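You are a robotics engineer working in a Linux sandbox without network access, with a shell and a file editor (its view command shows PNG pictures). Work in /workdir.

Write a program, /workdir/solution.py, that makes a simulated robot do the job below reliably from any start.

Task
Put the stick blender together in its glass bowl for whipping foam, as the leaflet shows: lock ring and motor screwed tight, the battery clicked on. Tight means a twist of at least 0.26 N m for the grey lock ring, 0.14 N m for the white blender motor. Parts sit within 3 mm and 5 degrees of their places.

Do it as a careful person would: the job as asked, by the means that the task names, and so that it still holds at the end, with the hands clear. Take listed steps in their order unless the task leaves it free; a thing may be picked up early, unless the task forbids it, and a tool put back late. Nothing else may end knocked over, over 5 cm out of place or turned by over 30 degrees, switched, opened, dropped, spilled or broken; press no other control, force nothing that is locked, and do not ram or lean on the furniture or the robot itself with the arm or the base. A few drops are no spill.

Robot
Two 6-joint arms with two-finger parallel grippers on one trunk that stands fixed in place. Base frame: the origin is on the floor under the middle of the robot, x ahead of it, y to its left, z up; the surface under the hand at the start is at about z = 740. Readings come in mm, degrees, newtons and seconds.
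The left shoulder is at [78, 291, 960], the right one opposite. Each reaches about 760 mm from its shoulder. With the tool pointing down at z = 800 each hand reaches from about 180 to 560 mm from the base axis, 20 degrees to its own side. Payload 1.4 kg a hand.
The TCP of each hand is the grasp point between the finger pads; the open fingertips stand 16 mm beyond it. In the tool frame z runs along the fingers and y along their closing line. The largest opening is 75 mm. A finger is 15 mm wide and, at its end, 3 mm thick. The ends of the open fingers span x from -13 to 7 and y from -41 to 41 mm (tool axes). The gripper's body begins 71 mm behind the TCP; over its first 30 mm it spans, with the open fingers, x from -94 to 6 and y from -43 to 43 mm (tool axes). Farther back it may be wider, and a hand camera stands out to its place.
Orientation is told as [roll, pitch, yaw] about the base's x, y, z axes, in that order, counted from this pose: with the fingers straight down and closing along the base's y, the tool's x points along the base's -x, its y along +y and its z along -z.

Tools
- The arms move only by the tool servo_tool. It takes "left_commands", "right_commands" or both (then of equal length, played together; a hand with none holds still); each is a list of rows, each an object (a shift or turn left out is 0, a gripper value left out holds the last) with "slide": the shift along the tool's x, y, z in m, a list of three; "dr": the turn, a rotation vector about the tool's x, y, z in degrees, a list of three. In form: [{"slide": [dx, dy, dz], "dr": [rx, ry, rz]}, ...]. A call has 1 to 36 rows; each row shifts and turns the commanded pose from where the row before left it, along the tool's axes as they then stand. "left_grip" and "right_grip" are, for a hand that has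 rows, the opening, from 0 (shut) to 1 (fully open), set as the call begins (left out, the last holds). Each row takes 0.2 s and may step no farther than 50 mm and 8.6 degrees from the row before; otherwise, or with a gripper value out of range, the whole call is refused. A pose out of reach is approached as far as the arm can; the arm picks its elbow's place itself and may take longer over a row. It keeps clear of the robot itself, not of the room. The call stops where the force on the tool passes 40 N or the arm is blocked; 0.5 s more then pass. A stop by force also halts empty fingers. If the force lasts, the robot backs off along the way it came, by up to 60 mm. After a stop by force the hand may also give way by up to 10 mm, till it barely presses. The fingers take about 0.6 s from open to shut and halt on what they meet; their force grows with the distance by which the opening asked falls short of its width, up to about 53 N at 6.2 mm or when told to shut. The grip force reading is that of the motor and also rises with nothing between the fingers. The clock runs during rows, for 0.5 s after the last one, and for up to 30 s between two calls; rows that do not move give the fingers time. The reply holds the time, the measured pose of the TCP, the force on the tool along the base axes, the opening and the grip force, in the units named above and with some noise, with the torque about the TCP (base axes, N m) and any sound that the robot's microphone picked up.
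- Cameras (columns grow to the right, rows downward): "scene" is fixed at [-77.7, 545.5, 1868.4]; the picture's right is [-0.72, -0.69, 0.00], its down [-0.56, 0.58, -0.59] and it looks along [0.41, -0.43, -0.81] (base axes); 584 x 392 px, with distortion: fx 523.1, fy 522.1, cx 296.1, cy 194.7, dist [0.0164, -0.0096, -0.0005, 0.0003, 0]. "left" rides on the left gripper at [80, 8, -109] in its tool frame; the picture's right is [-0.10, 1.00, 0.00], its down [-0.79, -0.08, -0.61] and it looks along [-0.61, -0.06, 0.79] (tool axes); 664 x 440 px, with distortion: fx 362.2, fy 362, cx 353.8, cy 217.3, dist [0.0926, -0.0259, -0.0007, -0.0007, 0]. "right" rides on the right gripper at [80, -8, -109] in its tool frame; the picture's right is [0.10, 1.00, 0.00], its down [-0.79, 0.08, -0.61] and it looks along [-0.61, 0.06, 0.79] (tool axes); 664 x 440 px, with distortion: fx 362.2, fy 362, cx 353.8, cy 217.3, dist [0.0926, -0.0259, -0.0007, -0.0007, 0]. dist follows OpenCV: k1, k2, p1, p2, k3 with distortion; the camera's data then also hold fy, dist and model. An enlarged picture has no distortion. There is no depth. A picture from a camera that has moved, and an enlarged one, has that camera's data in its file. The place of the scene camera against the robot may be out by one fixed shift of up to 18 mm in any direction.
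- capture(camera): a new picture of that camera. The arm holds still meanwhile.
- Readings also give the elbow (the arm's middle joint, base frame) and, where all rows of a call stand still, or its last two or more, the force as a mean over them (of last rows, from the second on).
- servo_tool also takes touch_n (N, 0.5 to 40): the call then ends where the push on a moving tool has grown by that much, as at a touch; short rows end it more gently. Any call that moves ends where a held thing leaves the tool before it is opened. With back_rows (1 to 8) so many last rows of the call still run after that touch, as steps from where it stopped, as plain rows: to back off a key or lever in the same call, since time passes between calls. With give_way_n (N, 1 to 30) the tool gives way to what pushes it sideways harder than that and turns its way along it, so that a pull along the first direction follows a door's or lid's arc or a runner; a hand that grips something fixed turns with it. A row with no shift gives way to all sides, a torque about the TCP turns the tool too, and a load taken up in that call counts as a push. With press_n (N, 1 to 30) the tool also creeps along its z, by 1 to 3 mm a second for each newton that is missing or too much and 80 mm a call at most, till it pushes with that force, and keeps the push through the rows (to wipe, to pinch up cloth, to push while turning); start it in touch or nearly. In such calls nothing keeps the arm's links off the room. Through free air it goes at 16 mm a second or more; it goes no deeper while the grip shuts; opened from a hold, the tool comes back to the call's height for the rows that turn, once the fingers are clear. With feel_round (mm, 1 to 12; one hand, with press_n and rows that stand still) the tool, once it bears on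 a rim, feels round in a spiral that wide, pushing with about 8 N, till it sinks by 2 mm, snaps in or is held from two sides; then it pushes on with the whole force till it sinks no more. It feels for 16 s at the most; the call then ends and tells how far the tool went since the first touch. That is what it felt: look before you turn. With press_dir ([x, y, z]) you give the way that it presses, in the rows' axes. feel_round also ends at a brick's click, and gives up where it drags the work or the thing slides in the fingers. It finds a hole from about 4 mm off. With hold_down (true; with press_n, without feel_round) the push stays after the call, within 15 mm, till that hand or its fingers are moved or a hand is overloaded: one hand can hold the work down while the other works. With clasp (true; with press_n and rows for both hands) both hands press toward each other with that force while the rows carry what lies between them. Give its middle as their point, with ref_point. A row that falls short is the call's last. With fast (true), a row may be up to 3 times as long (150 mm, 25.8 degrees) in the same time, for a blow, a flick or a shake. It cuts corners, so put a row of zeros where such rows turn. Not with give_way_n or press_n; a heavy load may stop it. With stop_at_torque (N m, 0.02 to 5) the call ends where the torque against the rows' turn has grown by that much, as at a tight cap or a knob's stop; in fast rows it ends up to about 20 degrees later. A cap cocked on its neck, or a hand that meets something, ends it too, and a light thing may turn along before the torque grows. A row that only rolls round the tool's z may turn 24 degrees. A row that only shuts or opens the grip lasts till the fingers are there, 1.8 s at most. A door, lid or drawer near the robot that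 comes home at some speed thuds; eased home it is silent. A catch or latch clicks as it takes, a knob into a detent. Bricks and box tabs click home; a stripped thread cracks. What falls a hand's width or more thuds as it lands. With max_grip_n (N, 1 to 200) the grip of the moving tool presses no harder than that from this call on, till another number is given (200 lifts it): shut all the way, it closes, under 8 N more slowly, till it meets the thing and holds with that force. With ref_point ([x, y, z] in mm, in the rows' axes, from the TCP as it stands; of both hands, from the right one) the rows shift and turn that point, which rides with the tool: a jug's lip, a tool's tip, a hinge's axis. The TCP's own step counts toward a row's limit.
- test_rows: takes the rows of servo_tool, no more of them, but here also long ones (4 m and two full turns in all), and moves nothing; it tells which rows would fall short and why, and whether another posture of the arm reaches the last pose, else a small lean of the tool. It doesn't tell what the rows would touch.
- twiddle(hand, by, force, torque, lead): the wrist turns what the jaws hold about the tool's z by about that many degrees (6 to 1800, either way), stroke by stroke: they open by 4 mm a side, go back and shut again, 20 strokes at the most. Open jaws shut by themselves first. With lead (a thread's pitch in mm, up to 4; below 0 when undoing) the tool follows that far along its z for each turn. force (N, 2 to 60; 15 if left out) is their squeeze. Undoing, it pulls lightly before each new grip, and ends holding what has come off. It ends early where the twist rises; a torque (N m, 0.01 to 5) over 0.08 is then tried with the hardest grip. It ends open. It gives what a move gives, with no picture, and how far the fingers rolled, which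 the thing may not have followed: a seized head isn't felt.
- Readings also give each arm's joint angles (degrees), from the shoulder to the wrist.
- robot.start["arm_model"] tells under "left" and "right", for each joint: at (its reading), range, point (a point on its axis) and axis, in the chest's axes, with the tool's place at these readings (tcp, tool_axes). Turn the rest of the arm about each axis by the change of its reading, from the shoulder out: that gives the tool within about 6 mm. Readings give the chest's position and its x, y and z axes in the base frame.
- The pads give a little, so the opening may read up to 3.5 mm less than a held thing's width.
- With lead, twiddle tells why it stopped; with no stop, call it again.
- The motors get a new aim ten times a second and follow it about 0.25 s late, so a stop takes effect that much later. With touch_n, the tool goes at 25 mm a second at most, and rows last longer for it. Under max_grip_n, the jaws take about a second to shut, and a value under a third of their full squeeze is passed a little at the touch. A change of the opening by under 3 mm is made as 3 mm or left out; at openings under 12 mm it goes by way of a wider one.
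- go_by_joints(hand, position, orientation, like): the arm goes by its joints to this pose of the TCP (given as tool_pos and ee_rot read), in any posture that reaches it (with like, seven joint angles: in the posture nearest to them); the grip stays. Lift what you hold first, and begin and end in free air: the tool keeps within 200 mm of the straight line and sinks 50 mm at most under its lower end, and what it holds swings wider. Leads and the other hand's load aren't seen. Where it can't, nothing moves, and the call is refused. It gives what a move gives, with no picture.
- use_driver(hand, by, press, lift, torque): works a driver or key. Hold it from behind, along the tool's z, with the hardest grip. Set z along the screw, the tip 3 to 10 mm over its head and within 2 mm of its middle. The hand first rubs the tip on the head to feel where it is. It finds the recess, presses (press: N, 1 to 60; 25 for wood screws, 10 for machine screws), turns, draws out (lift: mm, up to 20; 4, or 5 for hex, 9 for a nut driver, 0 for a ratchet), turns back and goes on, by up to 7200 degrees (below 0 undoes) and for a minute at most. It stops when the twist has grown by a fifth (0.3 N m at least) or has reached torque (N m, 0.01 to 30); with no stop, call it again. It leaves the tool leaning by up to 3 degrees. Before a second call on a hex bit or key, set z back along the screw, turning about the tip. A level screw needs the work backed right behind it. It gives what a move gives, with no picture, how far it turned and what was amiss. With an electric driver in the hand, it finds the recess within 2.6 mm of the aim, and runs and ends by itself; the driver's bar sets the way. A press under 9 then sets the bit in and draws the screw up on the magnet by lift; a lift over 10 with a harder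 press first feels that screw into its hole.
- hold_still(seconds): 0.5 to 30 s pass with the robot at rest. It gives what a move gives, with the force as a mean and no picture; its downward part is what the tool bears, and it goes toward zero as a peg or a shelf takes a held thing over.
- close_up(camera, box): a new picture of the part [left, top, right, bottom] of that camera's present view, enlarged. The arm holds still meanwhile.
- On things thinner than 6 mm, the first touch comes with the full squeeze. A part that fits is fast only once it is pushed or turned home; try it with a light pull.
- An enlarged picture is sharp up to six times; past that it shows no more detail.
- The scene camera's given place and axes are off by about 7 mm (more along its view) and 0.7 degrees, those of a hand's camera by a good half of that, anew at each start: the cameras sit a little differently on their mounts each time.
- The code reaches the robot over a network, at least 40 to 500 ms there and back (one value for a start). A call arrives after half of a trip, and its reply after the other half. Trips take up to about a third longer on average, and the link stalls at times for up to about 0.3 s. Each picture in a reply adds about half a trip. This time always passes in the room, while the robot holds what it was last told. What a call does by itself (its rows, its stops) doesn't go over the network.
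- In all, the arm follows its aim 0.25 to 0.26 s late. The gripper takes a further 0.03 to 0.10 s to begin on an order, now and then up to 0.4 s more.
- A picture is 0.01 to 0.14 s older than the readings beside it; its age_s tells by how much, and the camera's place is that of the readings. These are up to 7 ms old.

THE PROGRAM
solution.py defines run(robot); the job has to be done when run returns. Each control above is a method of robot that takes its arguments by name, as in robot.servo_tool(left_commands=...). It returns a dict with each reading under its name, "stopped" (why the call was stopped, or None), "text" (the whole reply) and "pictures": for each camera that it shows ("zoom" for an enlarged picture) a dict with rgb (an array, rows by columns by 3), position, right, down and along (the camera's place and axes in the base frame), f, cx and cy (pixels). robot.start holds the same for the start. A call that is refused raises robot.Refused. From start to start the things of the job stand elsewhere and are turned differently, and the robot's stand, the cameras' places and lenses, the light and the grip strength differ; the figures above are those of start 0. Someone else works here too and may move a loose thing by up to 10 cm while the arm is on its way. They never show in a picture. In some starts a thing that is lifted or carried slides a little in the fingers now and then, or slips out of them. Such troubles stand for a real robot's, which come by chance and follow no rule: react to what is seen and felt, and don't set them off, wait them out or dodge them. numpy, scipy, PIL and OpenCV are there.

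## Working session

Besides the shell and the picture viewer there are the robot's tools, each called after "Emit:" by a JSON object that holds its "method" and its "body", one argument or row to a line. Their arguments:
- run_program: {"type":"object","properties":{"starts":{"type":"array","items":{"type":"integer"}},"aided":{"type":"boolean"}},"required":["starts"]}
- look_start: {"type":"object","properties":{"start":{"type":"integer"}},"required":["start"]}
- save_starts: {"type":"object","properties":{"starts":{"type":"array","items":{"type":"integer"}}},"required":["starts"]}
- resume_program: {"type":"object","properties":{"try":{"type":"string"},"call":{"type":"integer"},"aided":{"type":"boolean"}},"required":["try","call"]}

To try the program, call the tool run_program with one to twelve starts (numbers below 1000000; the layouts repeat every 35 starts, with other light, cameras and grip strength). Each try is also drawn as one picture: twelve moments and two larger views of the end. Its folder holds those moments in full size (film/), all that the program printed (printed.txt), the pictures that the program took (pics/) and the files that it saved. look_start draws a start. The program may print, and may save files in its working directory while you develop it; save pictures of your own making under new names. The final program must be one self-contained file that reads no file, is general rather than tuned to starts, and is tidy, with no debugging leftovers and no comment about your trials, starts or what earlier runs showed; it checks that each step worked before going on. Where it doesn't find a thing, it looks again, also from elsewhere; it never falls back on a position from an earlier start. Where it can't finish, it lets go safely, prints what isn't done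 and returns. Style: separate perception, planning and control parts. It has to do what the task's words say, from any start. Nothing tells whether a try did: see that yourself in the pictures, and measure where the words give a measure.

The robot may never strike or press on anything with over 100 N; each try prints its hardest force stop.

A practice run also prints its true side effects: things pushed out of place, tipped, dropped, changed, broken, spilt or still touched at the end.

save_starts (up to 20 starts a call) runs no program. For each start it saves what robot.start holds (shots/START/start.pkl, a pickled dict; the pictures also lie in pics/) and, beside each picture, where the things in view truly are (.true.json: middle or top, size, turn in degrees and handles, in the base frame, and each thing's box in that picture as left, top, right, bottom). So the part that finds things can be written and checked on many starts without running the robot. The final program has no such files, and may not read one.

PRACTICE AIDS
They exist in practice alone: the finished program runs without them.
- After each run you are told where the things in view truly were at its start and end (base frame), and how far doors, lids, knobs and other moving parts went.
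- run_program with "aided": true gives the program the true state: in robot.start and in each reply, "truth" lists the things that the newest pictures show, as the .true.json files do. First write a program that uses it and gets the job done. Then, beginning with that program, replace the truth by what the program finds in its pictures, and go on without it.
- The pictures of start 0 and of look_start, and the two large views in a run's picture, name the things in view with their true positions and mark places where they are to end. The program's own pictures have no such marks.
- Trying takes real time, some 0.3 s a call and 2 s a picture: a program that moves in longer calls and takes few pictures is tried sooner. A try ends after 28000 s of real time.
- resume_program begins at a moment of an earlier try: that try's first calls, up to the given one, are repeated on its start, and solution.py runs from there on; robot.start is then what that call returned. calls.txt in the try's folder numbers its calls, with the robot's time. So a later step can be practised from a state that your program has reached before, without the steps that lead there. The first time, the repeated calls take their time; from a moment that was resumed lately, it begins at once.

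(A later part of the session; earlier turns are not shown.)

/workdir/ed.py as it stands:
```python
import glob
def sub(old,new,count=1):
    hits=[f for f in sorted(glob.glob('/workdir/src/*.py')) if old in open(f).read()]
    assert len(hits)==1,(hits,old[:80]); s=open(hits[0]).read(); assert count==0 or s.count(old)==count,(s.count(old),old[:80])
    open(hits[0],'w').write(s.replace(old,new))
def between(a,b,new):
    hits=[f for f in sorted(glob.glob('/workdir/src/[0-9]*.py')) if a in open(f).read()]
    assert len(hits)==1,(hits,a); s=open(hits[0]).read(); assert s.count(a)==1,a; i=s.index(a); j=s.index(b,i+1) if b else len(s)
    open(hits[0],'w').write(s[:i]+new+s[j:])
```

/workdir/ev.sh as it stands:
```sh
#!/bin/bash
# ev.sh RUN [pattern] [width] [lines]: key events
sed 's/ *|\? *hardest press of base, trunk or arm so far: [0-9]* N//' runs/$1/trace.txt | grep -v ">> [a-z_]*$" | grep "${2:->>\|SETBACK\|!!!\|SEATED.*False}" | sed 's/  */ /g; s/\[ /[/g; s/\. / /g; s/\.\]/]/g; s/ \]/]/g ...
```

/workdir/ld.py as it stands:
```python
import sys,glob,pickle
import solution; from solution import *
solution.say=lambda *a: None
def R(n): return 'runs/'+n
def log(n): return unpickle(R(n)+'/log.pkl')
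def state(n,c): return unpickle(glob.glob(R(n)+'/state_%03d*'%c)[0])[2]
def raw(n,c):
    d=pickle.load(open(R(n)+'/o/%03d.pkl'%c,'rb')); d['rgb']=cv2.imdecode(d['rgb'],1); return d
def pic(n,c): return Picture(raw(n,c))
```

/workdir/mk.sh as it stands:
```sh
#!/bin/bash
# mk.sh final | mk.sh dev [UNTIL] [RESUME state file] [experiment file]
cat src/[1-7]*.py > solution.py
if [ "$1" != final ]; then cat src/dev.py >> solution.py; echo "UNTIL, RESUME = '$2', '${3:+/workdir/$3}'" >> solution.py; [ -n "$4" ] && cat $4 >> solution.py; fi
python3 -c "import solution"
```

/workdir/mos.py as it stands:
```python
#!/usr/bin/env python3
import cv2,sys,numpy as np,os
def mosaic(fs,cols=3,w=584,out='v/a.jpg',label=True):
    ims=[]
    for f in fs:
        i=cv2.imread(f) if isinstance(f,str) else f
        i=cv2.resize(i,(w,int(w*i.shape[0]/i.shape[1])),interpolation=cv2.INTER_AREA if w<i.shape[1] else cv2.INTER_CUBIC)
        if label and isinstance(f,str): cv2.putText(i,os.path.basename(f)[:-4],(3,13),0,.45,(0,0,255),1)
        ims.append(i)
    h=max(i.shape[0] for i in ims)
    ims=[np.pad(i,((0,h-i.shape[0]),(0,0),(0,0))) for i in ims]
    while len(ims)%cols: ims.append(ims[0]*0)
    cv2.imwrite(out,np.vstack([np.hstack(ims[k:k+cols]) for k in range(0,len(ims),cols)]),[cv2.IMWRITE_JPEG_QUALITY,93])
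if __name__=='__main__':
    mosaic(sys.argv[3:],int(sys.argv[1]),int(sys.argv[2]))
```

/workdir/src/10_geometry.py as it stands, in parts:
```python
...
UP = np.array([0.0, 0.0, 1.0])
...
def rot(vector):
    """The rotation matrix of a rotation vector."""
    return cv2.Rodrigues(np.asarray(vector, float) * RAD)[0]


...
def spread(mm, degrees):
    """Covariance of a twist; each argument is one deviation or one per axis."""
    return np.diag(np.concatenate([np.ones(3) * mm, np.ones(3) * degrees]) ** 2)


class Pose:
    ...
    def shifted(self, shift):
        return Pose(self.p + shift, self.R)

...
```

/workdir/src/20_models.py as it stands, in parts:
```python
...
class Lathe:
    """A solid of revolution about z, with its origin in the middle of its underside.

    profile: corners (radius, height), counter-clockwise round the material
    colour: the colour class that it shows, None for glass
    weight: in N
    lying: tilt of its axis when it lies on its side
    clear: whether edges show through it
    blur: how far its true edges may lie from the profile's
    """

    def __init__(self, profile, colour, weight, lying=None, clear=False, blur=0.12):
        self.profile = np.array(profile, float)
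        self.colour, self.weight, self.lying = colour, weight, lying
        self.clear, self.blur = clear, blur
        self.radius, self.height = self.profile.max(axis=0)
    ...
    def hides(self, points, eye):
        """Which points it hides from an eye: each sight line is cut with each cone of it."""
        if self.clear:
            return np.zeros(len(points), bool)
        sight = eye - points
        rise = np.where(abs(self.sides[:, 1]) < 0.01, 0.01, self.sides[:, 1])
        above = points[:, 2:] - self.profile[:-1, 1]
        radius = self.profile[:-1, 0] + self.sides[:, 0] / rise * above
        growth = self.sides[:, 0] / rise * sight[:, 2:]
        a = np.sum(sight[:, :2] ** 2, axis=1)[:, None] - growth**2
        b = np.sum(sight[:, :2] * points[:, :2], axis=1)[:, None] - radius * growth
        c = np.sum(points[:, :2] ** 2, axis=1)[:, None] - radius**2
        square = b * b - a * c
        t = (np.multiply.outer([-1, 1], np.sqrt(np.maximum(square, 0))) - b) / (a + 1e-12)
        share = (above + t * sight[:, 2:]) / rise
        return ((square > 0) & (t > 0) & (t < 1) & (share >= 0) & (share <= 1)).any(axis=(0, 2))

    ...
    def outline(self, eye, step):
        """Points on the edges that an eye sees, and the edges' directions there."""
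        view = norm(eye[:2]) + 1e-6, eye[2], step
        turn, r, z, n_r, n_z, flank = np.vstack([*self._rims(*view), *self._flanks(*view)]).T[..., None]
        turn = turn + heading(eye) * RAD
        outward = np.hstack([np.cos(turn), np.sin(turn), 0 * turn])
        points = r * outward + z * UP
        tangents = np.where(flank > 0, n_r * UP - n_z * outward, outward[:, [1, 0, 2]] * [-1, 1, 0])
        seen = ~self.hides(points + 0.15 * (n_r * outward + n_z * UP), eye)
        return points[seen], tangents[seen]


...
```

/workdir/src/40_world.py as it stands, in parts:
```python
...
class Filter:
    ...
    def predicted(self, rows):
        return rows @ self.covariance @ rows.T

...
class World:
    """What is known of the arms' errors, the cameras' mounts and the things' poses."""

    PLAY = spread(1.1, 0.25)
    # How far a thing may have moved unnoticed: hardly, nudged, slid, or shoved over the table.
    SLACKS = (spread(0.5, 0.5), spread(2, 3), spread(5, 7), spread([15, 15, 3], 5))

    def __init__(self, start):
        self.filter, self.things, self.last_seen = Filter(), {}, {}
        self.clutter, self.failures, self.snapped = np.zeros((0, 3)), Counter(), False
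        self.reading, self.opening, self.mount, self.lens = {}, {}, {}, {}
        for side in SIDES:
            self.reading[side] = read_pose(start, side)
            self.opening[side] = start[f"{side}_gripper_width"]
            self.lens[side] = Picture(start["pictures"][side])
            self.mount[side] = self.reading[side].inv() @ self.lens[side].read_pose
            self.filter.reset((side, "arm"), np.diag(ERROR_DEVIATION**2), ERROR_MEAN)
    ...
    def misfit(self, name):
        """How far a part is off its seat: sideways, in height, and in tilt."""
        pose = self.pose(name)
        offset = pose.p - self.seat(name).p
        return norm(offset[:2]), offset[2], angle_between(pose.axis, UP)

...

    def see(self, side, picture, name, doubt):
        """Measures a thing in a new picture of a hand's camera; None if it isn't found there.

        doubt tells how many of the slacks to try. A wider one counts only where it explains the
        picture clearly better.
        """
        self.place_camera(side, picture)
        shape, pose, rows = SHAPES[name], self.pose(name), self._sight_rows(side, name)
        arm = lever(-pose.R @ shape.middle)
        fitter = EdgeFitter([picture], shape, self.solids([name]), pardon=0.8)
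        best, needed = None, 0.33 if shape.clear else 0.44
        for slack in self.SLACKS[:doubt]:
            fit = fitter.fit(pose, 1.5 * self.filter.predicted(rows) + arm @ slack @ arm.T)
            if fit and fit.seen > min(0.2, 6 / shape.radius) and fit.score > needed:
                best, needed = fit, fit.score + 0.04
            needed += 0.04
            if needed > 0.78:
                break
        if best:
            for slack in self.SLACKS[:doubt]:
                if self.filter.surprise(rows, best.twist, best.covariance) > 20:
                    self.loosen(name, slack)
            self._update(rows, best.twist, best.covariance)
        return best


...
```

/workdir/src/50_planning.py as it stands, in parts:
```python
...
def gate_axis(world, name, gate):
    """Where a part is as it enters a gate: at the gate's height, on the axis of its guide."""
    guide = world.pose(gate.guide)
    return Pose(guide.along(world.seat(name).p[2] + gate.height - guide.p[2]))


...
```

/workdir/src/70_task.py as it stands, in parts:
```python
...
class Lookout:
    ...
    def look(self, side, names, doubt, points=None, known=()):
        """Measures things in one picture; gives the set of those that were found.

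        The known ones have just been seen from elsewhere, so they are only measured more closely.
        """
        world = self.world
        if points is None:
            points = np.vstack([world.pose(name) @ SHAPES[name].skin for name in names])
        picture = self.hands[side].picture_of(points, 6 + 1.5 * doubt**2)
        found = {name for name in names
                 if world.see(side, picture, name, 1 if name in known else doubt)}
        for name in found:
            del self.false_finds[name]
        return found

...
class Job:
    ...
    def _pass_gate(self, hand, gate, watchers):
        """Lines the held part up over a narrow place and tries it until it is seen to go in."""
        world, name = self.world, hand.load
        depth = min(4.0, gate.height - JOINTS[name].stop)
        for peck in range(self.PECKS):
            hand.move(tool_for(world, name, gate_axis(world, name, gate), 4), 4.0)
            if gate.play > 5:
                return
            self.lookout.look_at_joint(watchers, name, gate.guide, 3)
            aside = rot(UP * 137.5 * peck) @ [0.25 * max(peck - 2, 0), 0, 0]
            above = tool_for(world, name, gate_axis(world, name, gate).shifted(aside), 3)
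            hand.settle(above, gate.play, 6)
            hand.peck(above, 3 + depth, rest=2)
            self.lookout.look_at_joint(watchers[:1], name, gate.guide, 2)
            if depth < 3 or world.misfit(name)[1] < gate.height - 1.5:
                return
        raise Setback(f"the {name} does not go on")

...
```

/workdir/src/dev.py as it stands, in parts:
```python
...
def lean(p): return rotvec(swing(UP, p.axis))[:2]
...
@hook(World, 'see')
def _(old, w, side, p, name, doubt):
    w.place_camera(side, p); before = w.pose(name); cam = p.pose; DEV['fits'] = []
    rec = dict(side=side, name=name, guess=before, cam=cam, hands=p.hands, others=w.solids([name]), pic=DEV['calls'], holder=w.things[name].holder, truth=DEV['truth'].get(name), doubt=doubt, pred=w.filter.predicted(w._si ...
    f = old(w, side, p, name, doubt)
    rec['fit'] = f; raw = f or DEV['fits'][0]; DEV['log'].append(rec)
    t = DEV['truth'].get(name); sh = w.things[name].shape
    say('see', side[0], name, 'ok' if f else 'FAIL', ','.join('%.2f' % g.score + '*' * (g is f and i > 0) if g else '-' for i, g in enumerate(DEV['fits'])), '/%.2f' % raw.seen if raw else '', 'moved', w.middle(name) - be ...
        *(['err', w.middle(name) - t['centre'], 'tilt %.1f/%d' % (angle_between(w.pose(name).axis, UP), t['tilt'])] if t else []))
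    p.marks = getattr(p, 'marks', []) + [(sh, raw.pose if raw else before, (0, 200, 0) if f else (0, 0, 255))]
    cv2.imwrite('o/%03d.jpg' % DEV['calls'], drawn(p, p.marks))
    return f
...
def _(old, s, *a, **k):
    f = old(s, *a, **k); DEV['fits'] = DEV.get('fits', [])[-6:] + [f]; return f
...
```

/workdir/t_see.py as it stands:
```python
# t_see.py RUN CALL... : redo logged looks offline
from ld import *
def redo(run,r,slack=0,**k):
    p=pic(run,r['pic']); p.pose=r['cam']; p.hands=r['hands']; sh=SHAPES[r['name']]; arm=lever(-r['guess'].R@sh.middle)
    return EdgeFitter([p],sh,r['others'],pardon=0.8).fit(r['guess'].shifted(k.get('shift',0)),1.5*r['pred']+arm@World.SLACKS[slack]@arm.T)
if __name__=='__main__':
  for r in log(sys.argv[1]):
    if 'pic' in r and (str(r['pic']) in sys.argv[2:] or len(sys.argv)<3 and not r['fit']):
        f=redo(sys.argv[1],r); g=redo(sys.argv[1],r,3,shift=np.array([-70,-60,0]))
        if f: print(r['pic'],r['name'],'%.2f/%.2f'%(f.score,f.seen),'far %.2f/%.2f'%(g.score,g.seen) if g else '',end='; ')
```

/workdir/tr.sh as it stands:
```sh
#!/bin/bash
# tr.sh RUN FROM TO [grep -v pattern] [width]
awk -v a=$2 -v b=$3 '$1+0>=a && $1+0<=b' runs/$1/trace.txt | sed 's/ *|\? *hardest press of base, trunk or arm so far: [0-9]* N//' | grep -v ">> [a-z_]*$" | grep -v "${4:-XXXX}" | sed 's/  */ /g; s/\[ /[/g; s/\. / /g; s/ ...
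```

View /workdir/v/a.jpg

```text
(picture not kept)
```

```bash
cd /workdir && ./ev.sh 030_start47 && ./tr.sh 030_start47 150 166 XXX 150
```

```text
74 >> stopped in row 3 (left hand): the held thing left the tool
74 SETBACK the stand slipped out of the hand
171 SEATED foot False [3.1 -0.5 0.3] true [-3 2 34] 0
171 SETBACK the foot does not sit right
184 SEATED foot False [3.2 -0.6 0.3] true [-3 2 34] 0
564 >> heard: snap
150 r settle.peck 4 [449 7 856] miss [-0.5 -0.9 -1.1 0.3 0.6 -0.3] F [1 1 0] Mz -0.01 w 60.0
151 r take.grip 1 [449 6 854] miss [-0.2 -1.1 -3 0.4 0.4 -0.4] F [1 1 1] Mz 0.00 w 32.9
152 r lift.move 3 [450 8 869] miss [0.7 0.9 -0.3 0.6 0.1 -0.2] F [-2 -1 -2] Mz -0.04 w 32.9
153 r lift.move 5 [447 7 903] miss [1.2 -0.1 1 0.6 0.1 -0.1] F [-2 -3 -3] Mz 0.04 w 32.9
154 see r foot ok 0.53,0.53,0.53 /0.87 moved [0.7 -0.3 2.8] 1.0 err [2.2 0.9 0.6] tilt 1.6/1
155 r carry_over.travel 22 [294 -35 949] miss [2.2 3.5 4.1 1 0.3 -0.3] F [2 2 -1] Mz -0.08 w 32.9
156 l watch.travel 27 [231 135 921] miss [-0.8 1.2 -0.1 0.2 -0.1 0.1] F [0 0 -0] Mz 0.02 w 75.0
157 see l foot ok 0.59,0.59,0.59 /0.74 moved [-1.2 -1.5 0.1] 0.6 err [-0.5 0.9 -0.1] tilt 1.2/1
157 see l bowl ok 0.66,0.67,0.67 /0.84 moved [0.3 0.3 -0] 0.0 err [-1.7 -0.2 -0.9] tilt 0.1/0
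158 see r foot ok 0.54 /0.87 moved [0 0 -0] 0.1 err [-1.4 0.3 0.1] tilt 1.1/1
158 see r bowl ok 0.78 /0.45 moved [-0.1 0 0] 0.0 err [-1.8 -0.2 -0.9] tilt 0.1/0
159 r _pass_gate.move 5 [292 -34 932] miss [0.1 4.1 2.8 0.8 0.5 0.2] F [2 0 1] Mz 0.03 w 32.9
159 GATE foot 67 calls 1 [5.8 73.8 0.9]
160 r _pass_gate.move 17 [292 -32 867] miss [-0.1 5.2 4.2 0.9 0.5 0] F [-1 -1 -0] Mz -0.01 w 32.9
161 see l foot ok 0.60,0.62,0.62 /0.35 moved [-0.9 -1 -0.3] 0.1 err [-0.7 -0.8 -1.5] tilt 1.1/1
161 see l bowl ok 0.69,0.70 /0.88 moved [0 0.1 0] 0.0 err [-1.7 -0.1 -0.9] tilt 0.1/0
162 see r foot ok 0.56 /0.87 moved [0 0 0] 0.0 err [-0.8 -0.9 -1.6] tilt 1.0/1
162 see r bowl ok 0.70 /0.46 moved [0 -0.2 -0] 0.0 err [-1.6 -0.3 -0.9] tilt 0.1/0
163 r settle.peck 4 [292 -37 862] miss [-0.9 1.6 -0.2 -0.2 0.8 -0.3] F [0 0 0] Mz -0.02 w 32.9
164 r settle.peck 4 [292 -38 862] miss [-0.6 0.2 -0.4 0.3 0.4 -0.5] F [0 -1 -0] Mz -0.04 w 32.9
165 r _pass_gate.peck 8 [293 -37 859] miss [0.1 1.6 0.6 0.3 0.4 -0.5] F [0 0 -0] Mz -0.02 w 32.9
166 see l foot ok 0.63,0.63 /0.33 moved [-1.2 -0.6 -0.3] 0.1 err [-0.8 -1 -1.1] tilt 0.5/0
166 see l bowl ok 0.70 /0.88 moved [0 0 0] 0.0 err [-1.5 -0.3 -0.9] tilt 0.1/0
166 GATE foot 1 calls 7 [2.5 0.3 0.5]
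```

```bash
cd /workdir && python3 - <<'EOF'
from ed import *
sub("""        if self.clear:
            return np.zeros(len(points), bool)
        sight = eye - points""","""        sight = eye - points""")
sub("        seen = ~self.hides(points + 0.15 * (n_r * outward + n_z * UP), eye)","        seen = self.clear | ~self.hides(points + 0.15 * (n_r * outward + n_z * UP), eye)")
sub("    clear: whether edges show through it","    clear: whether its own far edges show through it")
sub("""    SLACKS = (spread(0.5, 0.5), spread(2, 3), spread(5, 7), spread([15, 15, 3], 5))
""","""    SLACKS = (spread(0.5, 0.5), spread(2, 3), spread(5, 7), spread([15, 15, 3], 5))
    # The same for a part that is already in its place, and so can hardly lean.
    STEADY_SLACKS = (spread(0.5, 0.4), spread([2, 2, 0.7], 0.8), spread([5, 5, 1], 1.2))
""")
sub('''    def see(self, side, picture, name, doubt):
        """Measures a thing in a new picture of a hand's camera; None if it isn't found there.

        doubt tells how many of the slacks to try. A wider one counts only where it explains the
        picture clearly better.
        """''','''    def see(self, side, picture, name, doubt, steady):
        """Measures a thing in a new picture of a hand's camera; None if it isn't found there.

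        doubt tells how many of the slacks to try. A wider one counts only where it explains the
        picture clearly better.
        """''')
sub("""        for slack in self.SLACKS[:doubt]:
            fit = fitter.fit(pose, 1.5 * self.filter.predicted(rows) + arm @ slack @ arm.T)
            if fit and fit.seen > min(0.2, 6 / shape.radius) and fit.score > needed:""","""        slacks = (self.STEADY_SLACKS if steady else self.SLACKS)[:doubt]
        for slack in slacks:
            fit = fitter.fit(pose, 1.5 * self.filter.predicted(rows) + arm @ slack @ arm.T)
            if fit and fit.seen > min(0.12 if steady else 0.2, 6 / shape.radius) and fit.score > needed:""")
sub("""            for slack in self.SLACKS[:doubt]:
                if self.filter""","""            for slack in slacks:
                if self.filter""")
sub("""        The known ones have just been seen from elsewhere, so they are only measured more closely.
""","""        All but the first are in their places. The known ones have just been seen from elsewhere,
        so they are only measured more closely.
""")
sub("if world.see(side, picture, name, 1 if name in known else doubt)}","if world.see(side, picture, name, 1 if name in known else doubt, name != names[0])}")
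sub("""            if depth < 3 or world.misfit(name)[1] < gate.height - 1.5:
                return
""","""            aside, height, _ = world.misfit(name)
            if height < gate.height - 1.5 or depth < 3 and aside < 2 * gate.play + 0.3 * peck:
                return
""")
sub("aside = rot(UP * 137.5 * peck) @ [0.25 * max(peck - 2, 0), 0, 0]","probe = rot(UP * 137.5 * peck) @ [0.25 * max(peck - 2, 0), 0, 0]")
sub("gate_axis(world, name, gate).shifted(aside), 3)","gate_axis(world, name, gate).shifted(probe), 3)")
sub("def _(old, w, side, p, name, doubt):","def _(old, w, side, p, name, doubt, steady):")
sub("f = old(w, side, p, name, doubt)","f = old(w, side, p, name, doubt, steady); rec['steady'] = steady")
EOF
sed -i "s/arm@World.SLACKS\[slack\]@arm.T/arm@(World.STEADY_SLACKS if r.get('steady') else World.SLACKS)[slack]@arm.T/" t_see.py
./mk.sh dev
```

```text
(no output)
```

Emit:
{"method": "run_program", "body": {
  "starts": [44,49,51,52,53,54,55,56,58,59,60,61],
  "aided": true
}}

```text
start 44: the program ran to its end; ended at 1383 s after 534 calls; force stops 0; side effects: none; picture: runs/031_start44/film.png
truly, at the start (base frame, mm): bowl stand middle [592.0, 19.0, 756.0], turned 179.0 degrees; small glass bowl middle [563.0, 198.0, 784.0], turned -90.0 degrees; white blender foot middle [262.0, 121.0, 763.0], turned -90.0 degrees; clear splash lid middle [562.0, -192.0, 762.0], turned -90.0 degrees; teal shaft bush middle [376.0, 208.0, 757.0], turned -99.0 degrees; black drive coupling middle [399.0, -227.0, 760.0], turned 147.0 degrees; grey lock ring middle [402.0, 374.0, 750.0], turned 75.0 degrees; white blender motor middle [418.0, -117.0, 772.0], turned -83.0 degrees; teal battery pack middle [462.0, -22.0, 769.0], turned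 69.0 degrees; green parts board middle [517.0, 3.0, 744.0], turned -90.0 degrees; teal t-shirt middle [510.0, 593.0, 772.0], its own corners (two of the hem, then the upper outer ends) [[515.0, 514.0, 741.0], [507.0, 586.0, 741.0], [609.0, 643.0, 741.0], [434.0, 538.0, 741.0]], the middle of its top edge [533.0, 677.0, 745.0], 20% lying open
truly, at the end (base frame, mm): bowl stand middle [269.0, -36.0, 748.0], turned 121.0 degrees; small glass bowl middle [269.0, -36.0, 785.0], turned -22.0 degrees; white blender foot middle [270.0, -38.0, 819.0], turned -123.0 degrees; clear splash lid middle [269.0, -37.0, 828.0], turned 99.0 degrees; black drive coupling middle [269.0, -38.0, 885.0], turned -169.0 degrees; grey lock ring middle [269.0, -37.0, 840.0], turned 179.0 degrees; white blender motor middle [270.0, -38.0, 925.0], turned 170.0 degrees; teal battery pack middle [270.0, -37.0, 992.0], turned 150.0 degrees; teal t-shirt middle [510.0, 593.0, 772.0], its own corners (two of the hem, then the upper outer ends) [[515.0, 514.0, 741.0], [507.0, 586.0, 741.0], [609.0, 643.0, 741.0], [434.0, 538.0, 741.0]], the middle of its top edge [533.0, 677.0, 745.0], 20% lying open
psta 58; [60 bowl is not where it was] mbow 114; mfoo 170; [184 left hand has no clear way] mlid 204; [216 right hand has no clear way] [216 right hand has no clear way] [216 right hand has no clear way] mbus 244; mrin 284; srin 374 0.50@16; mcou 401; mmot 439; smot 494 0.31@26; mbat 527;

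start 49: the program ran to its end; ended at 1049 s after 522 calls; force stops 0; side effects: none; picture: runs/031_start49/film.png
truly, at the start (base frame, mm): bowl stand middle [584.0, 67.0, 756.0], turned 57.0 degrees; small glass bowl middle [575.0, 265.0, 784.0], turned -90.0 degrees; white blender foot middle [300.0, -68.0, 763.0], turned -52.0 degrees; clear splash lid middle [575.0, -125.0, 762.0], turned -90.0 degrees; teal shaft bush middle [420.0, 283.0, 757.0], turned 48.0 degrees; black drive coupling middle [461.0, -160.0, 760.0], turned -60.0 degrees; grey lock ring middle [420.0, 392.0, 755.0], turned -60.0 degrees; white blender motor middle [314.0, 29.0, 764.0], turned -123.0 degrees; teal battery pack middle [433.0, -105.0, 769.0], turned -90.0 degrees; green parts board middle [530.0, 70.0, 744.0], turned -90.0 degrees
truly, at the end (base frame, mm): bowl stand middle [293.0, -40.0, 748.0], turned 126.0 degrees; small glass bowl middle [293.0, -40.0, 785.0], turned -173.0 degrees; white blender foot middle [294.0, -41.0, 819.0], turned 35.0 degrees; clear splash lid middle [293.0, -40.0, 828.0], turned 135.0 degrees; grey lock ring middle [293.0, -40.0, 840.0], turned 16.0 degrees; white blender motor middle [294.0, -41.0, 925.0], turned 14.0 degrees; teal battery pack middle [294.0, -41.0, 992.0], turned -151.0 degrees; teal t-shirt middle [511.0, 643.0, 772.0], its own corners (two of the hem, then the upper outer ends) [[515.0, 564.0, 741.0], [507.0, 636.0, 741.0], [609.0, 692.0, 741.0], [434.0, 588.0, 741.0]], the middle of its top edge [534.0, 727.0, 745.0], 20% lying open
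psta 99; mbow 124; mfoo 150; mlid 180; mbus 220; mrin 263; srin 353 0.38@14; mcou 383; mmot 420; smot 474 0.27@25; mbat 514;

start 51: the program ran to its end; ended at 1151 s after 552 calls; force stops 0; side effects: none; picture: runs/031_start51/film.png
truly, at the start (base frame, mm): bowl stand middle [582.0, -42.0, 756.0], turned 167.0 degrees; small glass bowl middle [585.0, 176.0, 784.0], turned -81.0 degrees; white blender foot middle [420.0, 1.0, 814.0], turned -85.0 degrees; clear splash lid middle [575.0, -235.0, 762.0], turned -90.0 degrees; teal shaft bush middle [386.0, 124.0, 757.0], turned 20.0 degrees; black drive coupling middle [427.0, -242.0, 760.0], turned 66.0 degrees; grey lock ring middle [378.0, 214.0, 757.0], turned 111.0 degrees; white blender motor middle [372.0, -80.0, 771.0], turned -179.0 degrees; teal battery pack middle [370.0, -163.0, 766.0], turned 172.0 degrees; green parts board middle [529.0, -40.0, 744.0], turned -90.0 degrees
truly, at the end (base frame, mm): bowl stand middle [270.0, -41.0, 748.0], turned -74.0 degrees; small glass bowl middle [270.0, -42.0, 785.0], turned -149.0 degrees; white blender foot middle [269.0, -43.0, 819.0], turned -19.0 degrees; clear splash lid middle [270.0, -43.0, 828.0], turned 9.0 degrees; grey lock ring middle [270.0, -43.0, 840.0], turned -5.0 degrees; white blender motor middle [269.0, -43.0, 925.0], turned 172.0 degrees; teal battery pack middle [269.0, -43.0, 992.0], turned -169.0 degrees; teal t-shirt middle [511.0, 543.0, 772.0], its own corners (two of the hem, then the upper outer ends) [[515.0, 464.0, 741.0], [507.0, 536.0, 741.0], [609.0, 592.0, 741.0], [434.0, 488.0, 741.0]], the middle of its top edge [534.0, 627.0, 745.0], 20% lying open
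[51 motor slipped out of hand] psta 133; mbow 160; mfoo 190; mlid 221; [234 right hand has no clear way] [234 right hand has no clear way] mbus 260; [273 right hand has no clear way] mrin 299; srin 391 0.53@14; mcou 418; mmot 452; smot 509 0.30@25; mbat 545;

start 52: the program ran to its end; ended at 1234 s after 491 calls; force stops 0; side effects: none; picture: runs/031_start52/film.png
truly, at the start (base frame, mm): bowl stand middle [621.0, -118.0, 756.0], turned -98.0 degrees; small glass bowl middle [625.0, 65.0, 784.0], turned -90.0 degrees; white blender foot middle [498.0, -88.0, 814.0], turned 71.0 degrees; clear splash lid middle [625.0, -325.0, 762.0], turned -90.0 degrees; teal shaft bush middle [428.0, 28.0, 755.0], turned 37.0 degrees; black drive coupling middle [510.0, -411.0, 760.0], turned -160.0 degrees; grey lock ring middle [453.0, 115.0, 758.0], turned -7.0 degrees; white blender motor middle [308.0, -205.0, 764.0], turned -168.0 degrees; teal battery pack middle [417.0, -312.0, 766.0], turned 173.0 degrees; teal t-shirt middle [561.0, 443.0, 772.0], its own corners (two of the hem, then the upper outer ends) [[565.0, 364.0, 741.0], [557.0, 436.0, 741.0], [659.0, 493.0, 741.0], [484.0, 388.0, 741.0]], the middle of its top edge [583.0, 527.0, 745.0], 20% lying open; green parts board middle [580.0, -130.0, 744.0], turned -90.0 degrees
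truly, at the end (base frame, mm): bowl stand middle [286.0, -20.0, 748.0], turned 33.0 degrees; small glass bowl middle [285.0, -20.0, 785.0], turned 164.0 degrees; white blender foot middle [285.0, -21.0, 819.0], turned -30.0 degrees; clear splash lid middle [285.0, -20.0, 828.0], turned -86.0 degrees; grey lock ring middle [285.0, -20.0, 840.0], turned -120.0 degrees; white blender motor middle [285.0, -21.0, 925.0], turned -110.0 degrees; teal battery pack middle [285.0, -21.0, 992.0], turned -139.0 degrees; teal t-shirt middle [561.0, 443.0, 772.0], its own corners (two of the hem, then the upper outer ends) [[565.0, 364.0, 741.0], [557.0, 436.0, 741.0], [659.0, 493.0, 741.0], [484.0, 388.0, 741.0]], the middle of its top edge [583.0, 527.0, 745.0], 20% lying open
psta 57; mbow 82; mfoo 111; mlid 144; mbus 185; mrin 223; srin 312 0.38@11; [314 coupling is not where it was] mcou 357; mmot 393; smot 447 0.28@24; mbat 483;

start 53: the program ran to its end; ended at 1133 s after 530 calls; force stops 0; side effects: none; picture: runs/031_start53/film.png
truly, at the start (base frame, mm): bowl stand middle [599.0, -23.0, 756.0], turned -176.0 degrees; small glass bowl middle [575.0, 165.0, 784.0], turned -90.0 degrees; white blender foot middle [392.0, 70.0, 814.0], turned -77.0 degrees; clear splash lid middle [575.0, -225.0, 762.0], turned -90.0 degrees; teal shaft bush middle [433.0, 145.0, 757.0], turned -90.0 degrees; black drive coupling middle [461.0, -273.0, 760.0], turned -118.0 degrees; grey lock ring middle [325.0, 236.0, 750.0], turned 110.0 degrees; white blender motor middle [317.0, -133.0, 764.0], turned -77.0 degrees; teal battery pack middle [370.0, -205.0, 766.0], turned -14.0 degrees; green parts board middle [530.0, -30.0, 744.0], turned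 -90.0 degrees
truly, at the end (base frame, mm): bowl stand middle [281.0, -47.0, 748.0], turned -116.0 degrees; small glass bowl middle [281.0, -48.0, 785.0], turned -55.0 degrees; white blender foot middle [281.0, -48.0, 819.0], turned -137.0 degrees; clear splash lid middle [281.0, -48.0, 828.0], turned -77.0 degrees; teal shaft bush middle [281.0, -48.0, 837.0], turned 12.0 degrees; black drive coupling middle [281.0, -49.0, 885.0], turned -75.0 degrees; grey lock ring middle [281.0, -48.0, 840.0], turned -174.0 degrees; white blender motor middle [281.0, -48.0, 925.0], turned 172.0 degrees; teal battery pack middle [281.0, -48.0, 992.0], turned 37.0 degrees; teal t-shirt middle [510.0, 543.0, 772.0], its own corners (two of the hem, then the upper outer ends) [[515.0, 464.0, 741.0], [507.0, 536.0, 741.0], [609.0, 593.0, 741.0], [434.0, 488.0, 741.0]], the middle of its top edge [533.0, 627.0, 745.0], 20% lying open
psta 76; [79 bowl is not where it was] mbow 128; mfoo 161; mlid 193; [206 right hand has no clear way] mbus 233; [247 right hand has no clear way] mrin 273; srin 368 0.44@13; mcou 394; mmot 429; smot 485 0.29@25; mbat 522;

start 54: the program ran to its end; ended at 1166 s after 549 calls; force stops 0; side effects: none; picture: runs/031_start54/film.png
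truly, at the start (base frame, mm): bowl stand middle [600.0, -46.0, 756.0], turned 160.0 degrees; small glass bowl middle [587.0, 134.0, 784.0], turned -91.0 degrees; white blender foot middle [450.0, 21.0, 814.0], turned -74.0 degrees; clear splash lid middle [569.0, -251.0, 762.0], turned -90.0 degrees; teal shaft bush middle [439.0, 123.0, 757.0], turned -161.0 degrees; black drive coupling middle [461.0, -47.0, 760.0], turned -162.0 degrees; grey lock ring middle [389.0, 226.0, 757.0], turned 135.0 degrees; white blender motor middle [263.0, -124.0, 764.0], turned -19.0 degrees; teal battery pack middle [369.0, -291.0, 767.0], turned 76.0 degrees; green parts board middle [523.0, -56.0, 744.0], turned -90.0 degrees
truly, at the end (base frame, mm): small glass bowl middle [293.0, -37.0, 785.0], turned -139.0 degrees; white blender foot middle [293.0, -38.0, 819.0], turned 171.0 degrees; clear splash lid middle [293.0, -38.0, 828.0], turned 5.0 degrees; grey lock ring middle [293.0, -38.0, 840.0], turned 118.0 degrees; white blender motor middle [293.0, -38.0, 925.0], turned 131.0 degrees; teal battery pack middle [294.0, -38.0, 992.0], turned 126.0 degrees; teal t-shirt middle [511.0, 493.0, 772.0], its own corners (two of the hem, then the upper outer ends) [[515.0, 414.0, 741.0], [507.0, 486.0, 741.0], [609.0, 543.0, 741.0], [434.0, 438.0, 741.0]], the middle of its top edge [533.0, 577.0, 745.0], 20% lying open
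[70 stand slipped out of hand] psta 113; mbow 142; mfoo 172; mlid 205; mbus 256; mrin 298; srin 387 0.41@15; mcou 415; mmot 448; smot 500 0.30@25; mbat 541;

start 55: the program ran to its end; ended at 1063 s after 257 calls; force stops 0; side effects: none; picture: runs/031_start55/film.png
truly, at the start (base frame, mm): bowl stand middle [722.0, -23.0, 756.0], turned 90.0 degrees; small glass bowl middle [684.0, 147.0, 784.0], turned -91.0 degrees; white blender foot middle [404.0, -14.0, 763.0], turned 66.0 degrees; clear splash lid middle [678.0, -243.0, 762.0], turned -91.0 degrees; teal shaft bush middle [484.0, 124.0, 754.0], turned -146.0 degrees; black drive coupling middle [492.0, -277.0, 760.0], turned -27.0 degrees; grey lock ring middle [512.0, 308.0, 750.0], turned -4.0 degrees; white blender motor middle [515.0, -131.0, 772.0], turned -55.0 degrees; teal battery pack middle [504.0, -206.0, 769.0], turned 168.0 degrees; green parts board middle [636.0, -47.0, 744.0], turned -91.0 degrees
truly, at the end (base frame, mm): bowl stand middle [722.0, -23.0, 756.0], turned 90.0 degrees; small glass bowl middle [684.0, 147.0, 784.0], turned -91.0 degrees; white blender foot middle [330.0, 321.0, 806.0], turned 65.0 degrees; clear splash lid middle [678.0, -243.0, 762.0], turned -91.0 degrees; teal shaft bush middle [484.0, 124.0, 754.0], turned -146.0 degrees; black drive coupling middle [492.0, -277.0, 760.0], turned -27.0 degrees; grey lock ring middle [512.0, 308.0, 750.0], turned -4.0 degrees; white blender motor middle [515.0, -131.0, 772.0], turned -55.0 degrees; teal battery pack middle [504.0, -206.0, 769.0], turned 168.0 degrees
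[59 no hand can get at stand] [73 no hand can get at stand] [83 no hand can get at stand] [95 no hand can get at stand] [149 no hand can get at stand] [203 no hand can get at stand] [257 no hand can get at stand] GAVE UP no hand can get at the stand
Not done: place the stand, mount the bowl, mount the foot, mount the lid, mount the bush, mount the ring, screw the ring, mount the coupling, mount the motor, screw the motor, mount the battery

start 56: the program ran to its end; ended at 1084 s after 512 calls; force stops 0; side effects: none; picture: runs/031_start56/film.png
truly, at the start (base frame, mm): bowl stand middle [635.0, 44.0, 756.0], turned 11.0 degrees; small glass bowl middle [625.0, 215.0, 784.0], turned -90.0 degrees; white blender foot middle [476.0, -20.0, 814.0], turned -17.0 degrees; clear splash lid middle [625.0, -175.0, 762.0], turned -90.0 degrees; teal shaft bush middle [457.0, 235.0, 757.0], turned 28.0 degrees; black drive coupling middle [507.0, -229.0, 760.0], turned 109.0 degrees; grey lock ring middle [479.0, 343.0, 754.0], turned 17.0 degrees; white blender motor middle [316.0, 81.0, 764.0], turned 7.0 degrees; teal battery pack middle [483.0, -155.0, 769.0], turned -90.0 degrees; green parts board middle [580.0, 20.0, 744.0], turned -90.0 degrees
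truly, at the end (base frame, mm): bowl stand middle [294.0, -40.0, 748.0], turned -60.0 degrees; small glass bowl middle [295.0, -40.0, 785.0], turned -177.0 degrees; white blender foot middle [296.0, -41.0, 819.0], turned 39.0 degrees; clear splash lid middle [296.0, -40.0, 828.0], turned -150.0 degrees; grey lock ring middle [296.0, -40.0, 840.0], turned 91.0 degrees; white blender motor middle [296.0, -41.0, 925.0], turned 16.0 degrees; teal battery pack middle [296.0, -41.0, 992.0], turned 1.0 degrees; teal t-shirt middle [561.0, 593.0, 772.0], its own corners (two of the hem, then the upper outer ends) [[565.0, 514.0, 741.0], [557.0, 586.0, 741.0], [659.0, 642.0, 741.0], [484.0, 538.0, 741.0]], the middle of its top edge [584.0, 677.0, 745.0], 20% lying open
psta 81; mbow 108; mfoo 138; mlid 168; mbus 206; mrin 244; srin 332 0.42@17; mcou 357; mmot 395; smot 448 0.26@26; [450 battery is not where it was] mbat 504;

start 58: the program ran to its end; ended at 1044 s after 292 calls; force stops 0; side effects: none; picture: runs/031_start58/film.png
truly, at the start (base frame, mm): bowl stand middle [619.0, -77.0, 756.0], turned 170.0 degrees; small glass bowl middle [625.0, 115.0, 784.0], turned -90.0 degrees; white blender foot middle [356.0, -96.0, 763.0], turned -95.0 degrees; clear splash lid middle [625.0, -275.0, 762.0], turned -90.0 degrees; teal shaft bush middle [456.0, 102.0, 757.0], turned -20.0 degrees; black drive coupling middle [453.0, -319.0, 760.0], turned 114.0 degrees; grey lock ring middle [363.0, 204.0, 750.0], turned -22.0 degrees; white blender motor middle [490.0, -175.0, 802.0], turned -90.0 degrees; teal battery pack middle [461.0, -256.0, 769.0], turned -148.0 degrees; green parts board middle [580.0, -80.0, 744.0], turned -90.0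 degrees
truly, at the end (base frame, mm): bowl stand middle [619.0, -77.0, 756.0], turned 170.0 degrees; small glass bowl middle [625.0, 115.0, 784.0], turned -90.0 degrees; white blender foot middle [356.0, -96.0, 763.0], turned -95.0 degrees; clear splash lid middle [625.0, -275.0, 762.0], turned -90.0 degrees; teal shaft bush middle [456.0, 102.0, 757.0], turned -20.0 degrees; black drive coupling middle [453.0, -319.0, 760.0], turned 114.0 degrees; grey lock ring middle [363.0, 204.0, 750.0], turned -22.0 degrees; white blender motor middle [490.0, -175.0, 802.0], turned -90.0 degrees; teal battery pack middle [461.0, -256.0, 769.0], turned -148.0 degrees; teal t-shirt middle [561.0, 493.0, 772.0], its own corners (two of the hem, then the upper outer ends) [[565.0, 414.0, 741.0], [557.0, 486.0, 741.0], [659.0, 543.0, 741.0], [484.0, 438.0, 741.0]], the middle of its top edge [583.0, 577.0, 745.0], 20% lying open
[38 stand is nowhere to be seen] [80 stand is nowhere to be seen] [124 stand is nowhere to be seen] [166 stand is nowhere to be seen] [208 stand is nowhere to be seen] [250 stand is nowhere to be seen] [292 stand is nowhere to be seen] GAVE UP the stand is nowhere to be seen
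Not done: place the stand, mount the bowl, mount the foot, mount the lid, mount the bush, mount the ring, screw the ring, mount the coupling, mount the motor, screw the motor, mount the battery

start 59: the program ran to its end; ended at 1319 s after 565 calls; force stops 0; side effects: none; picture: runs/031_start59/film.png
truly, at the start (base frame, mm): bowl stand middle [593.0, -96.0, 756.0], turned -91.0 degrees; small glass bowl middle [625.0, 115.0, 784.0], turned -90.0 degrees; white blender foot middle [403.0, 38.0, 806.0], turned 41.0 degrees; clear splash lid middle [625.0, -275.0, 762.0], turned -90.0 degrees; teal shaft bush middle [480.0, 121.0, 757.0], turned 95.0 degrees; black drive coupling middle [412.0, -283.0, 748.0], turned 90.0 degrees; grey lock ring middle [410.0, 281.0, 750.0], turned 167.0 degrees; white blender motor middle [457.0, -136.0, 772.0], turned 64.0 degrees; teal battery pack middle [483.0, -255.0, 769.0], turned -90.0 degrees; green parts board middle [580.0, -80.0, 744.0], turned -90.0 degrees
truly, at the end (base frame, mm): bowl stand middle [269.0, -45.0, 748.0], turned 16.0 degrees; small glass bowl middle [269.0, -46.0, 785.0], turned -19.0 degrees; white blender foot middle [268.0, -47.0, 819.0], turned 90.0 degrees; clear splash lid middle [269.0, -46.0, 828.0], turned -121.0 degrees; teal shaft bush middle [269.0, -46.0, 837.0], turned -175.0 degrees; grey lock ring middle [269.0, -46.0, 840.0], turned 23.0 degrees; white blender motor middle [268.0, -47.0, 925.0], turned -100.0 degrees; teal battery pack middle [269.0, -46.0, 992.0], turned 21.0 degrees; teal t-shirt middle [561.0, 493.0, 772.0], its own corners (two of the hem, then the upper outer ends) [[565.0, 414.0, 741.0], [557.0, 486.0, 741.0], [659.0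, 542.0, 741.0], [484.0, 438.0, 741.0]], the middle of its top edge [584.0, 577.0, 745.0], 20% lying open
psta 56; [59 bowl is not where it was] mbow 108; mfoo 135; mlid 175; [188 right hand has no clear way] [188 right hand has no clear way] mbus 212; [224 right hand has no clear way] [254 ring does not sit right] [287 ring does not sit right] mrin 299; srin 390 0.41@14; mcou 431; mmot 466; [468 right hand has no clear way] smot 521 0.27@26; mbat 557;

start 60: the program ran to its end; ended at 1092 s after 528 calls; force stops 0; side effects: none; picture: runs/031_start60/film.png
truly, at the start (base frame, mm): bowl stand middle [570.0, -30.0, 756.0], turned -62.0 degrees; small glass bowl middle [575.0, 165.0, 784.0], turned -90.0 degrees; white blender foot middle [303.0, 79.0, 763.0], turned -98.0 degrees; clear splash lid middle [575.0, -225.0, 762.0], turned -90.0 degrees; teal shaft bush middle [379.0, 155.0, 755.0], turned 54.0 degrees; black drive coupling middle [447.0, -215.0, 760.0], turned -178.0 degrees; grey lock ring middle [398.0, 246.0, 758.0], turned 80.0 degrees; white blender motor middle [430.0, -27.0, 772.0], turned -25.0 degrees; teal battery pack middle [366.0, -217.0, 765.0], turned -168.0 degrees; green parts board middle [530.0, -30.0, 744.0], turned -90.0 degrees; teal t-shirt middle [511.0, 543.0, 772.0], its own corners (two of the hem, then the upper outer ends) [[515.0, 464.0, 741.0], [507.0, 536.0, 741.0], [609.0, 592.0, 741.0], [434.0, 488.0, 741.0]], the middle of its top edge [534.0, 627.0, 745.0], 20% lying open
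truly, at the end (base frame, mm): bowl stand middle [266.0, -21.0, 748.0], turned 46.0 degrees; small glass bowl middle [267.0, -21.0, 785.0], turned -165.0 degrees; white blender foot middle [266.0, -22.0, 819.0], turned -149.0 degrees; clear splash lid middle [267.0, -21.0, 828.0], turned -137.0 degrees; white blender motor middle [266.0, -22.0, 925.0], turned 79.0 degrees; teal battery pack middle [266.0, -22.0, 993.0], turned -117.0 degrees; teal t-shirt middle [511.0, 543.0, 772.0], its own corners (two of the hem, then the upper outer ends) [[515.0, 464.0, 741.0], [507.0, 536.0, 741.0], [609.0, 592.0, 741.0], [434.0, 488.0, 741.0]], the middle of its top edge [534.0, 627.0, 745.0], 20% lying open
psta 86; mbow 111; mfoo 140; [153 left hand has no clear way] mlid 174; mbus 217; [229 right hand has no clear way] mrin 254; srin 357 0.40@12; mcou 387; mmot 426; smot 479 0.32@26; mbat 520;

start 61: the program ran to its end; ended at 1333 s after 570 calls; force stops 0; side effects: none; picture: runs/031_start61/film.png
truly, at the start (base frame, mm): bowl stand middle [667.0, 37.0, 756.0], turned 10.0 degrees; small glass bowl middle [625.0, 215.0, 784.0], turned -90.0 degrees; white blender foot middle [357.0, 182.0, 763.0], turned -114.0 degrees; clear splash lid middle [625.0, -175.0, 762.0], turned -90.0 degrees; teal shaft bush middle [443.0, 221.0, 757.0], turned 145.0 degrees; black drive coupling middle [502.0, -178.0, 760.0], turned -112.0 degrees; grey lock ring middle [403.0, 371.0, 750.0], turned -24.0 degrees; white blender motor middle [462.0, 25.0, 772.0], turned -24.0 degrees; teal battery pack middle [494.0, -295.0, 766.0], turned 17.0 degrees; green parts board middle [580.0, 20.0, 744.0], turned -90.0 degrees
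truly, at the end (base frame, mm): bowl stand middle [296.0, -38.0, 748.0], turned -51.0 degrees; small glass bowl middle [296.0, -37.0, 785.0], turned 177.0 degrees; clear splash lid middle [297.0, -38.0, 828.0], turned -85.0 degrees; teal shaft bush middle [297.0, -38.0, 837.0], turned 103.0 degrees; grey lock ring middle [297.0, -38.0, 840.0], turned 176.0 degrees; white blender motor middle [297.0, -38.0, 925.0], turned -156.0 degrees; teal battery pack middle [297.0, -38.0, 992.0], turned 158.0 degrees; teal t-shirt middle [560.0, 593.0, 772.0], its own corners (two of the hem, then the upper outer ends) [[565.0, 514.0, 741.0], [557.0, 586.0, 741.0], [659.0, 643.0, 741.0], [484.0, 538.0, 741.0]], the middle of its top edge [583.0, 677.0, 745.0], 20% lying open
psta 56; mbow 86; [98 foot slipped out of hand] mfoo 160; mlid 197; [209 bush slipped out of hand] mbus 272; mrin 315; srin 408 0.38@12; mcou 435; mmot 472; smot 528 0.31@24; mbat 563;
```

```bash
cd /workdir; ./ev.sh 031_start58 FIND 120 12; ./ev.sh 031_start55 'FIND\|plan stand' 120 14; ls runs/031_start58/o | grep jpg | head -14 | tr '\n' ' '; python3 mos.py 3 440 $(ls runs/031_start58/o/*.jpg | head -9)
```

```text
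38 FIND stand None true [619, -77, 756] 0 1s
38 FIND lid None true [625, -275, 762] 0 1s
38 FIND bowl 0.34 [644.8 117.2 782.7] tilt 1 true [625, 115, 784] 0 !!! 1s
38 FIND bush None true [456, 102, 757] 0 3s
38 FIND battery 0.38 [468 -258.1 759.8] tilt 2 true [461, -256, 769] 0 8s
38 FIND ring None true [363, 204, 750] 0 4s
38 FIND motor 0.41 [499.8 -176.5 796.9] tilt 0 true [490, -175, 802] 0 17s
38 FIND foot 0.35 [366.8 -96.6 762.1] tilt 98 true [356, -96, 763] 96 21s
38 FIND coupling 0.52 [246.1 378.7 748.4] tilt 89 true [453, -319, 760] 0 !!! 5s
80 FIND stand None true [619, -77, 756] 0 1s
80 FIND lid None true [625, -275, 762] 0 1s
80 FIND bush None true [456, 102, 757] 0 4s
38 FIND stand 0.61 [724.5 -25.5 755.2] tilt 1 true [722, -23, 756] 0 1s
38 FIND lid 0.49 [680 -241.7 761.1] tilt 1 true [678, -243, 762] 0 1s
38 FIND bowl 0.56 [687.5 148.1 780.9] tilt 1 true [684, 147, 784] 0 1s
38 FIND bush 0.70 [486.2 123.4 752.2] tilt 17 true [484, 124, 754] 16 3s
38 FIND battery 0.67 [504.5 -205.6 769.8] tilt 1 true [504, -206, 769] 0 8s
38 FIND ring 0.65 [513.5 307.6 749.7] tilt 0 true [512, 308, 750] 0 4s
38 FIND motor 0.57 [515.2 -131 771.7] tilt 92 true [515, -131, 772] 91 16s
38 FIND foot 0.49 [407.2 -15.5 760.4] tilt 96 true [404, -14, 763] 97 21s
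38 FIND coupling 0.49 [493 -277.3 758.8] tilt 2 true [492, -277, 760] 0 5s
59 plan stand None 1.0s
59 plan stand right 10 0 merit 23.3 [-13 30 121 29 0 -13] to [295 -40 738.8] 2.2s
59 plan stand right 10 0 merit 23.3 [-29 35 111 34 0 -29] to [295 -40 738.8] 2.1s
59 plan stand right 10 0 merit 23.3 [-20 50 83 47 0 -20] to [295 -40 738.8] 2.0s
59 plan stand left 10 0 merit 23.3 [37 41 101 38 0 37] to [295 -40 738.8] 2.1s
018.jpg 020.jpg 022.jpg 024.jpg 026.jpg 029.jpg 031.jpg 033.jpg 035.jpg 037.jpg 040.jpg 043.jpg 046.jpg 049.jpg 
```

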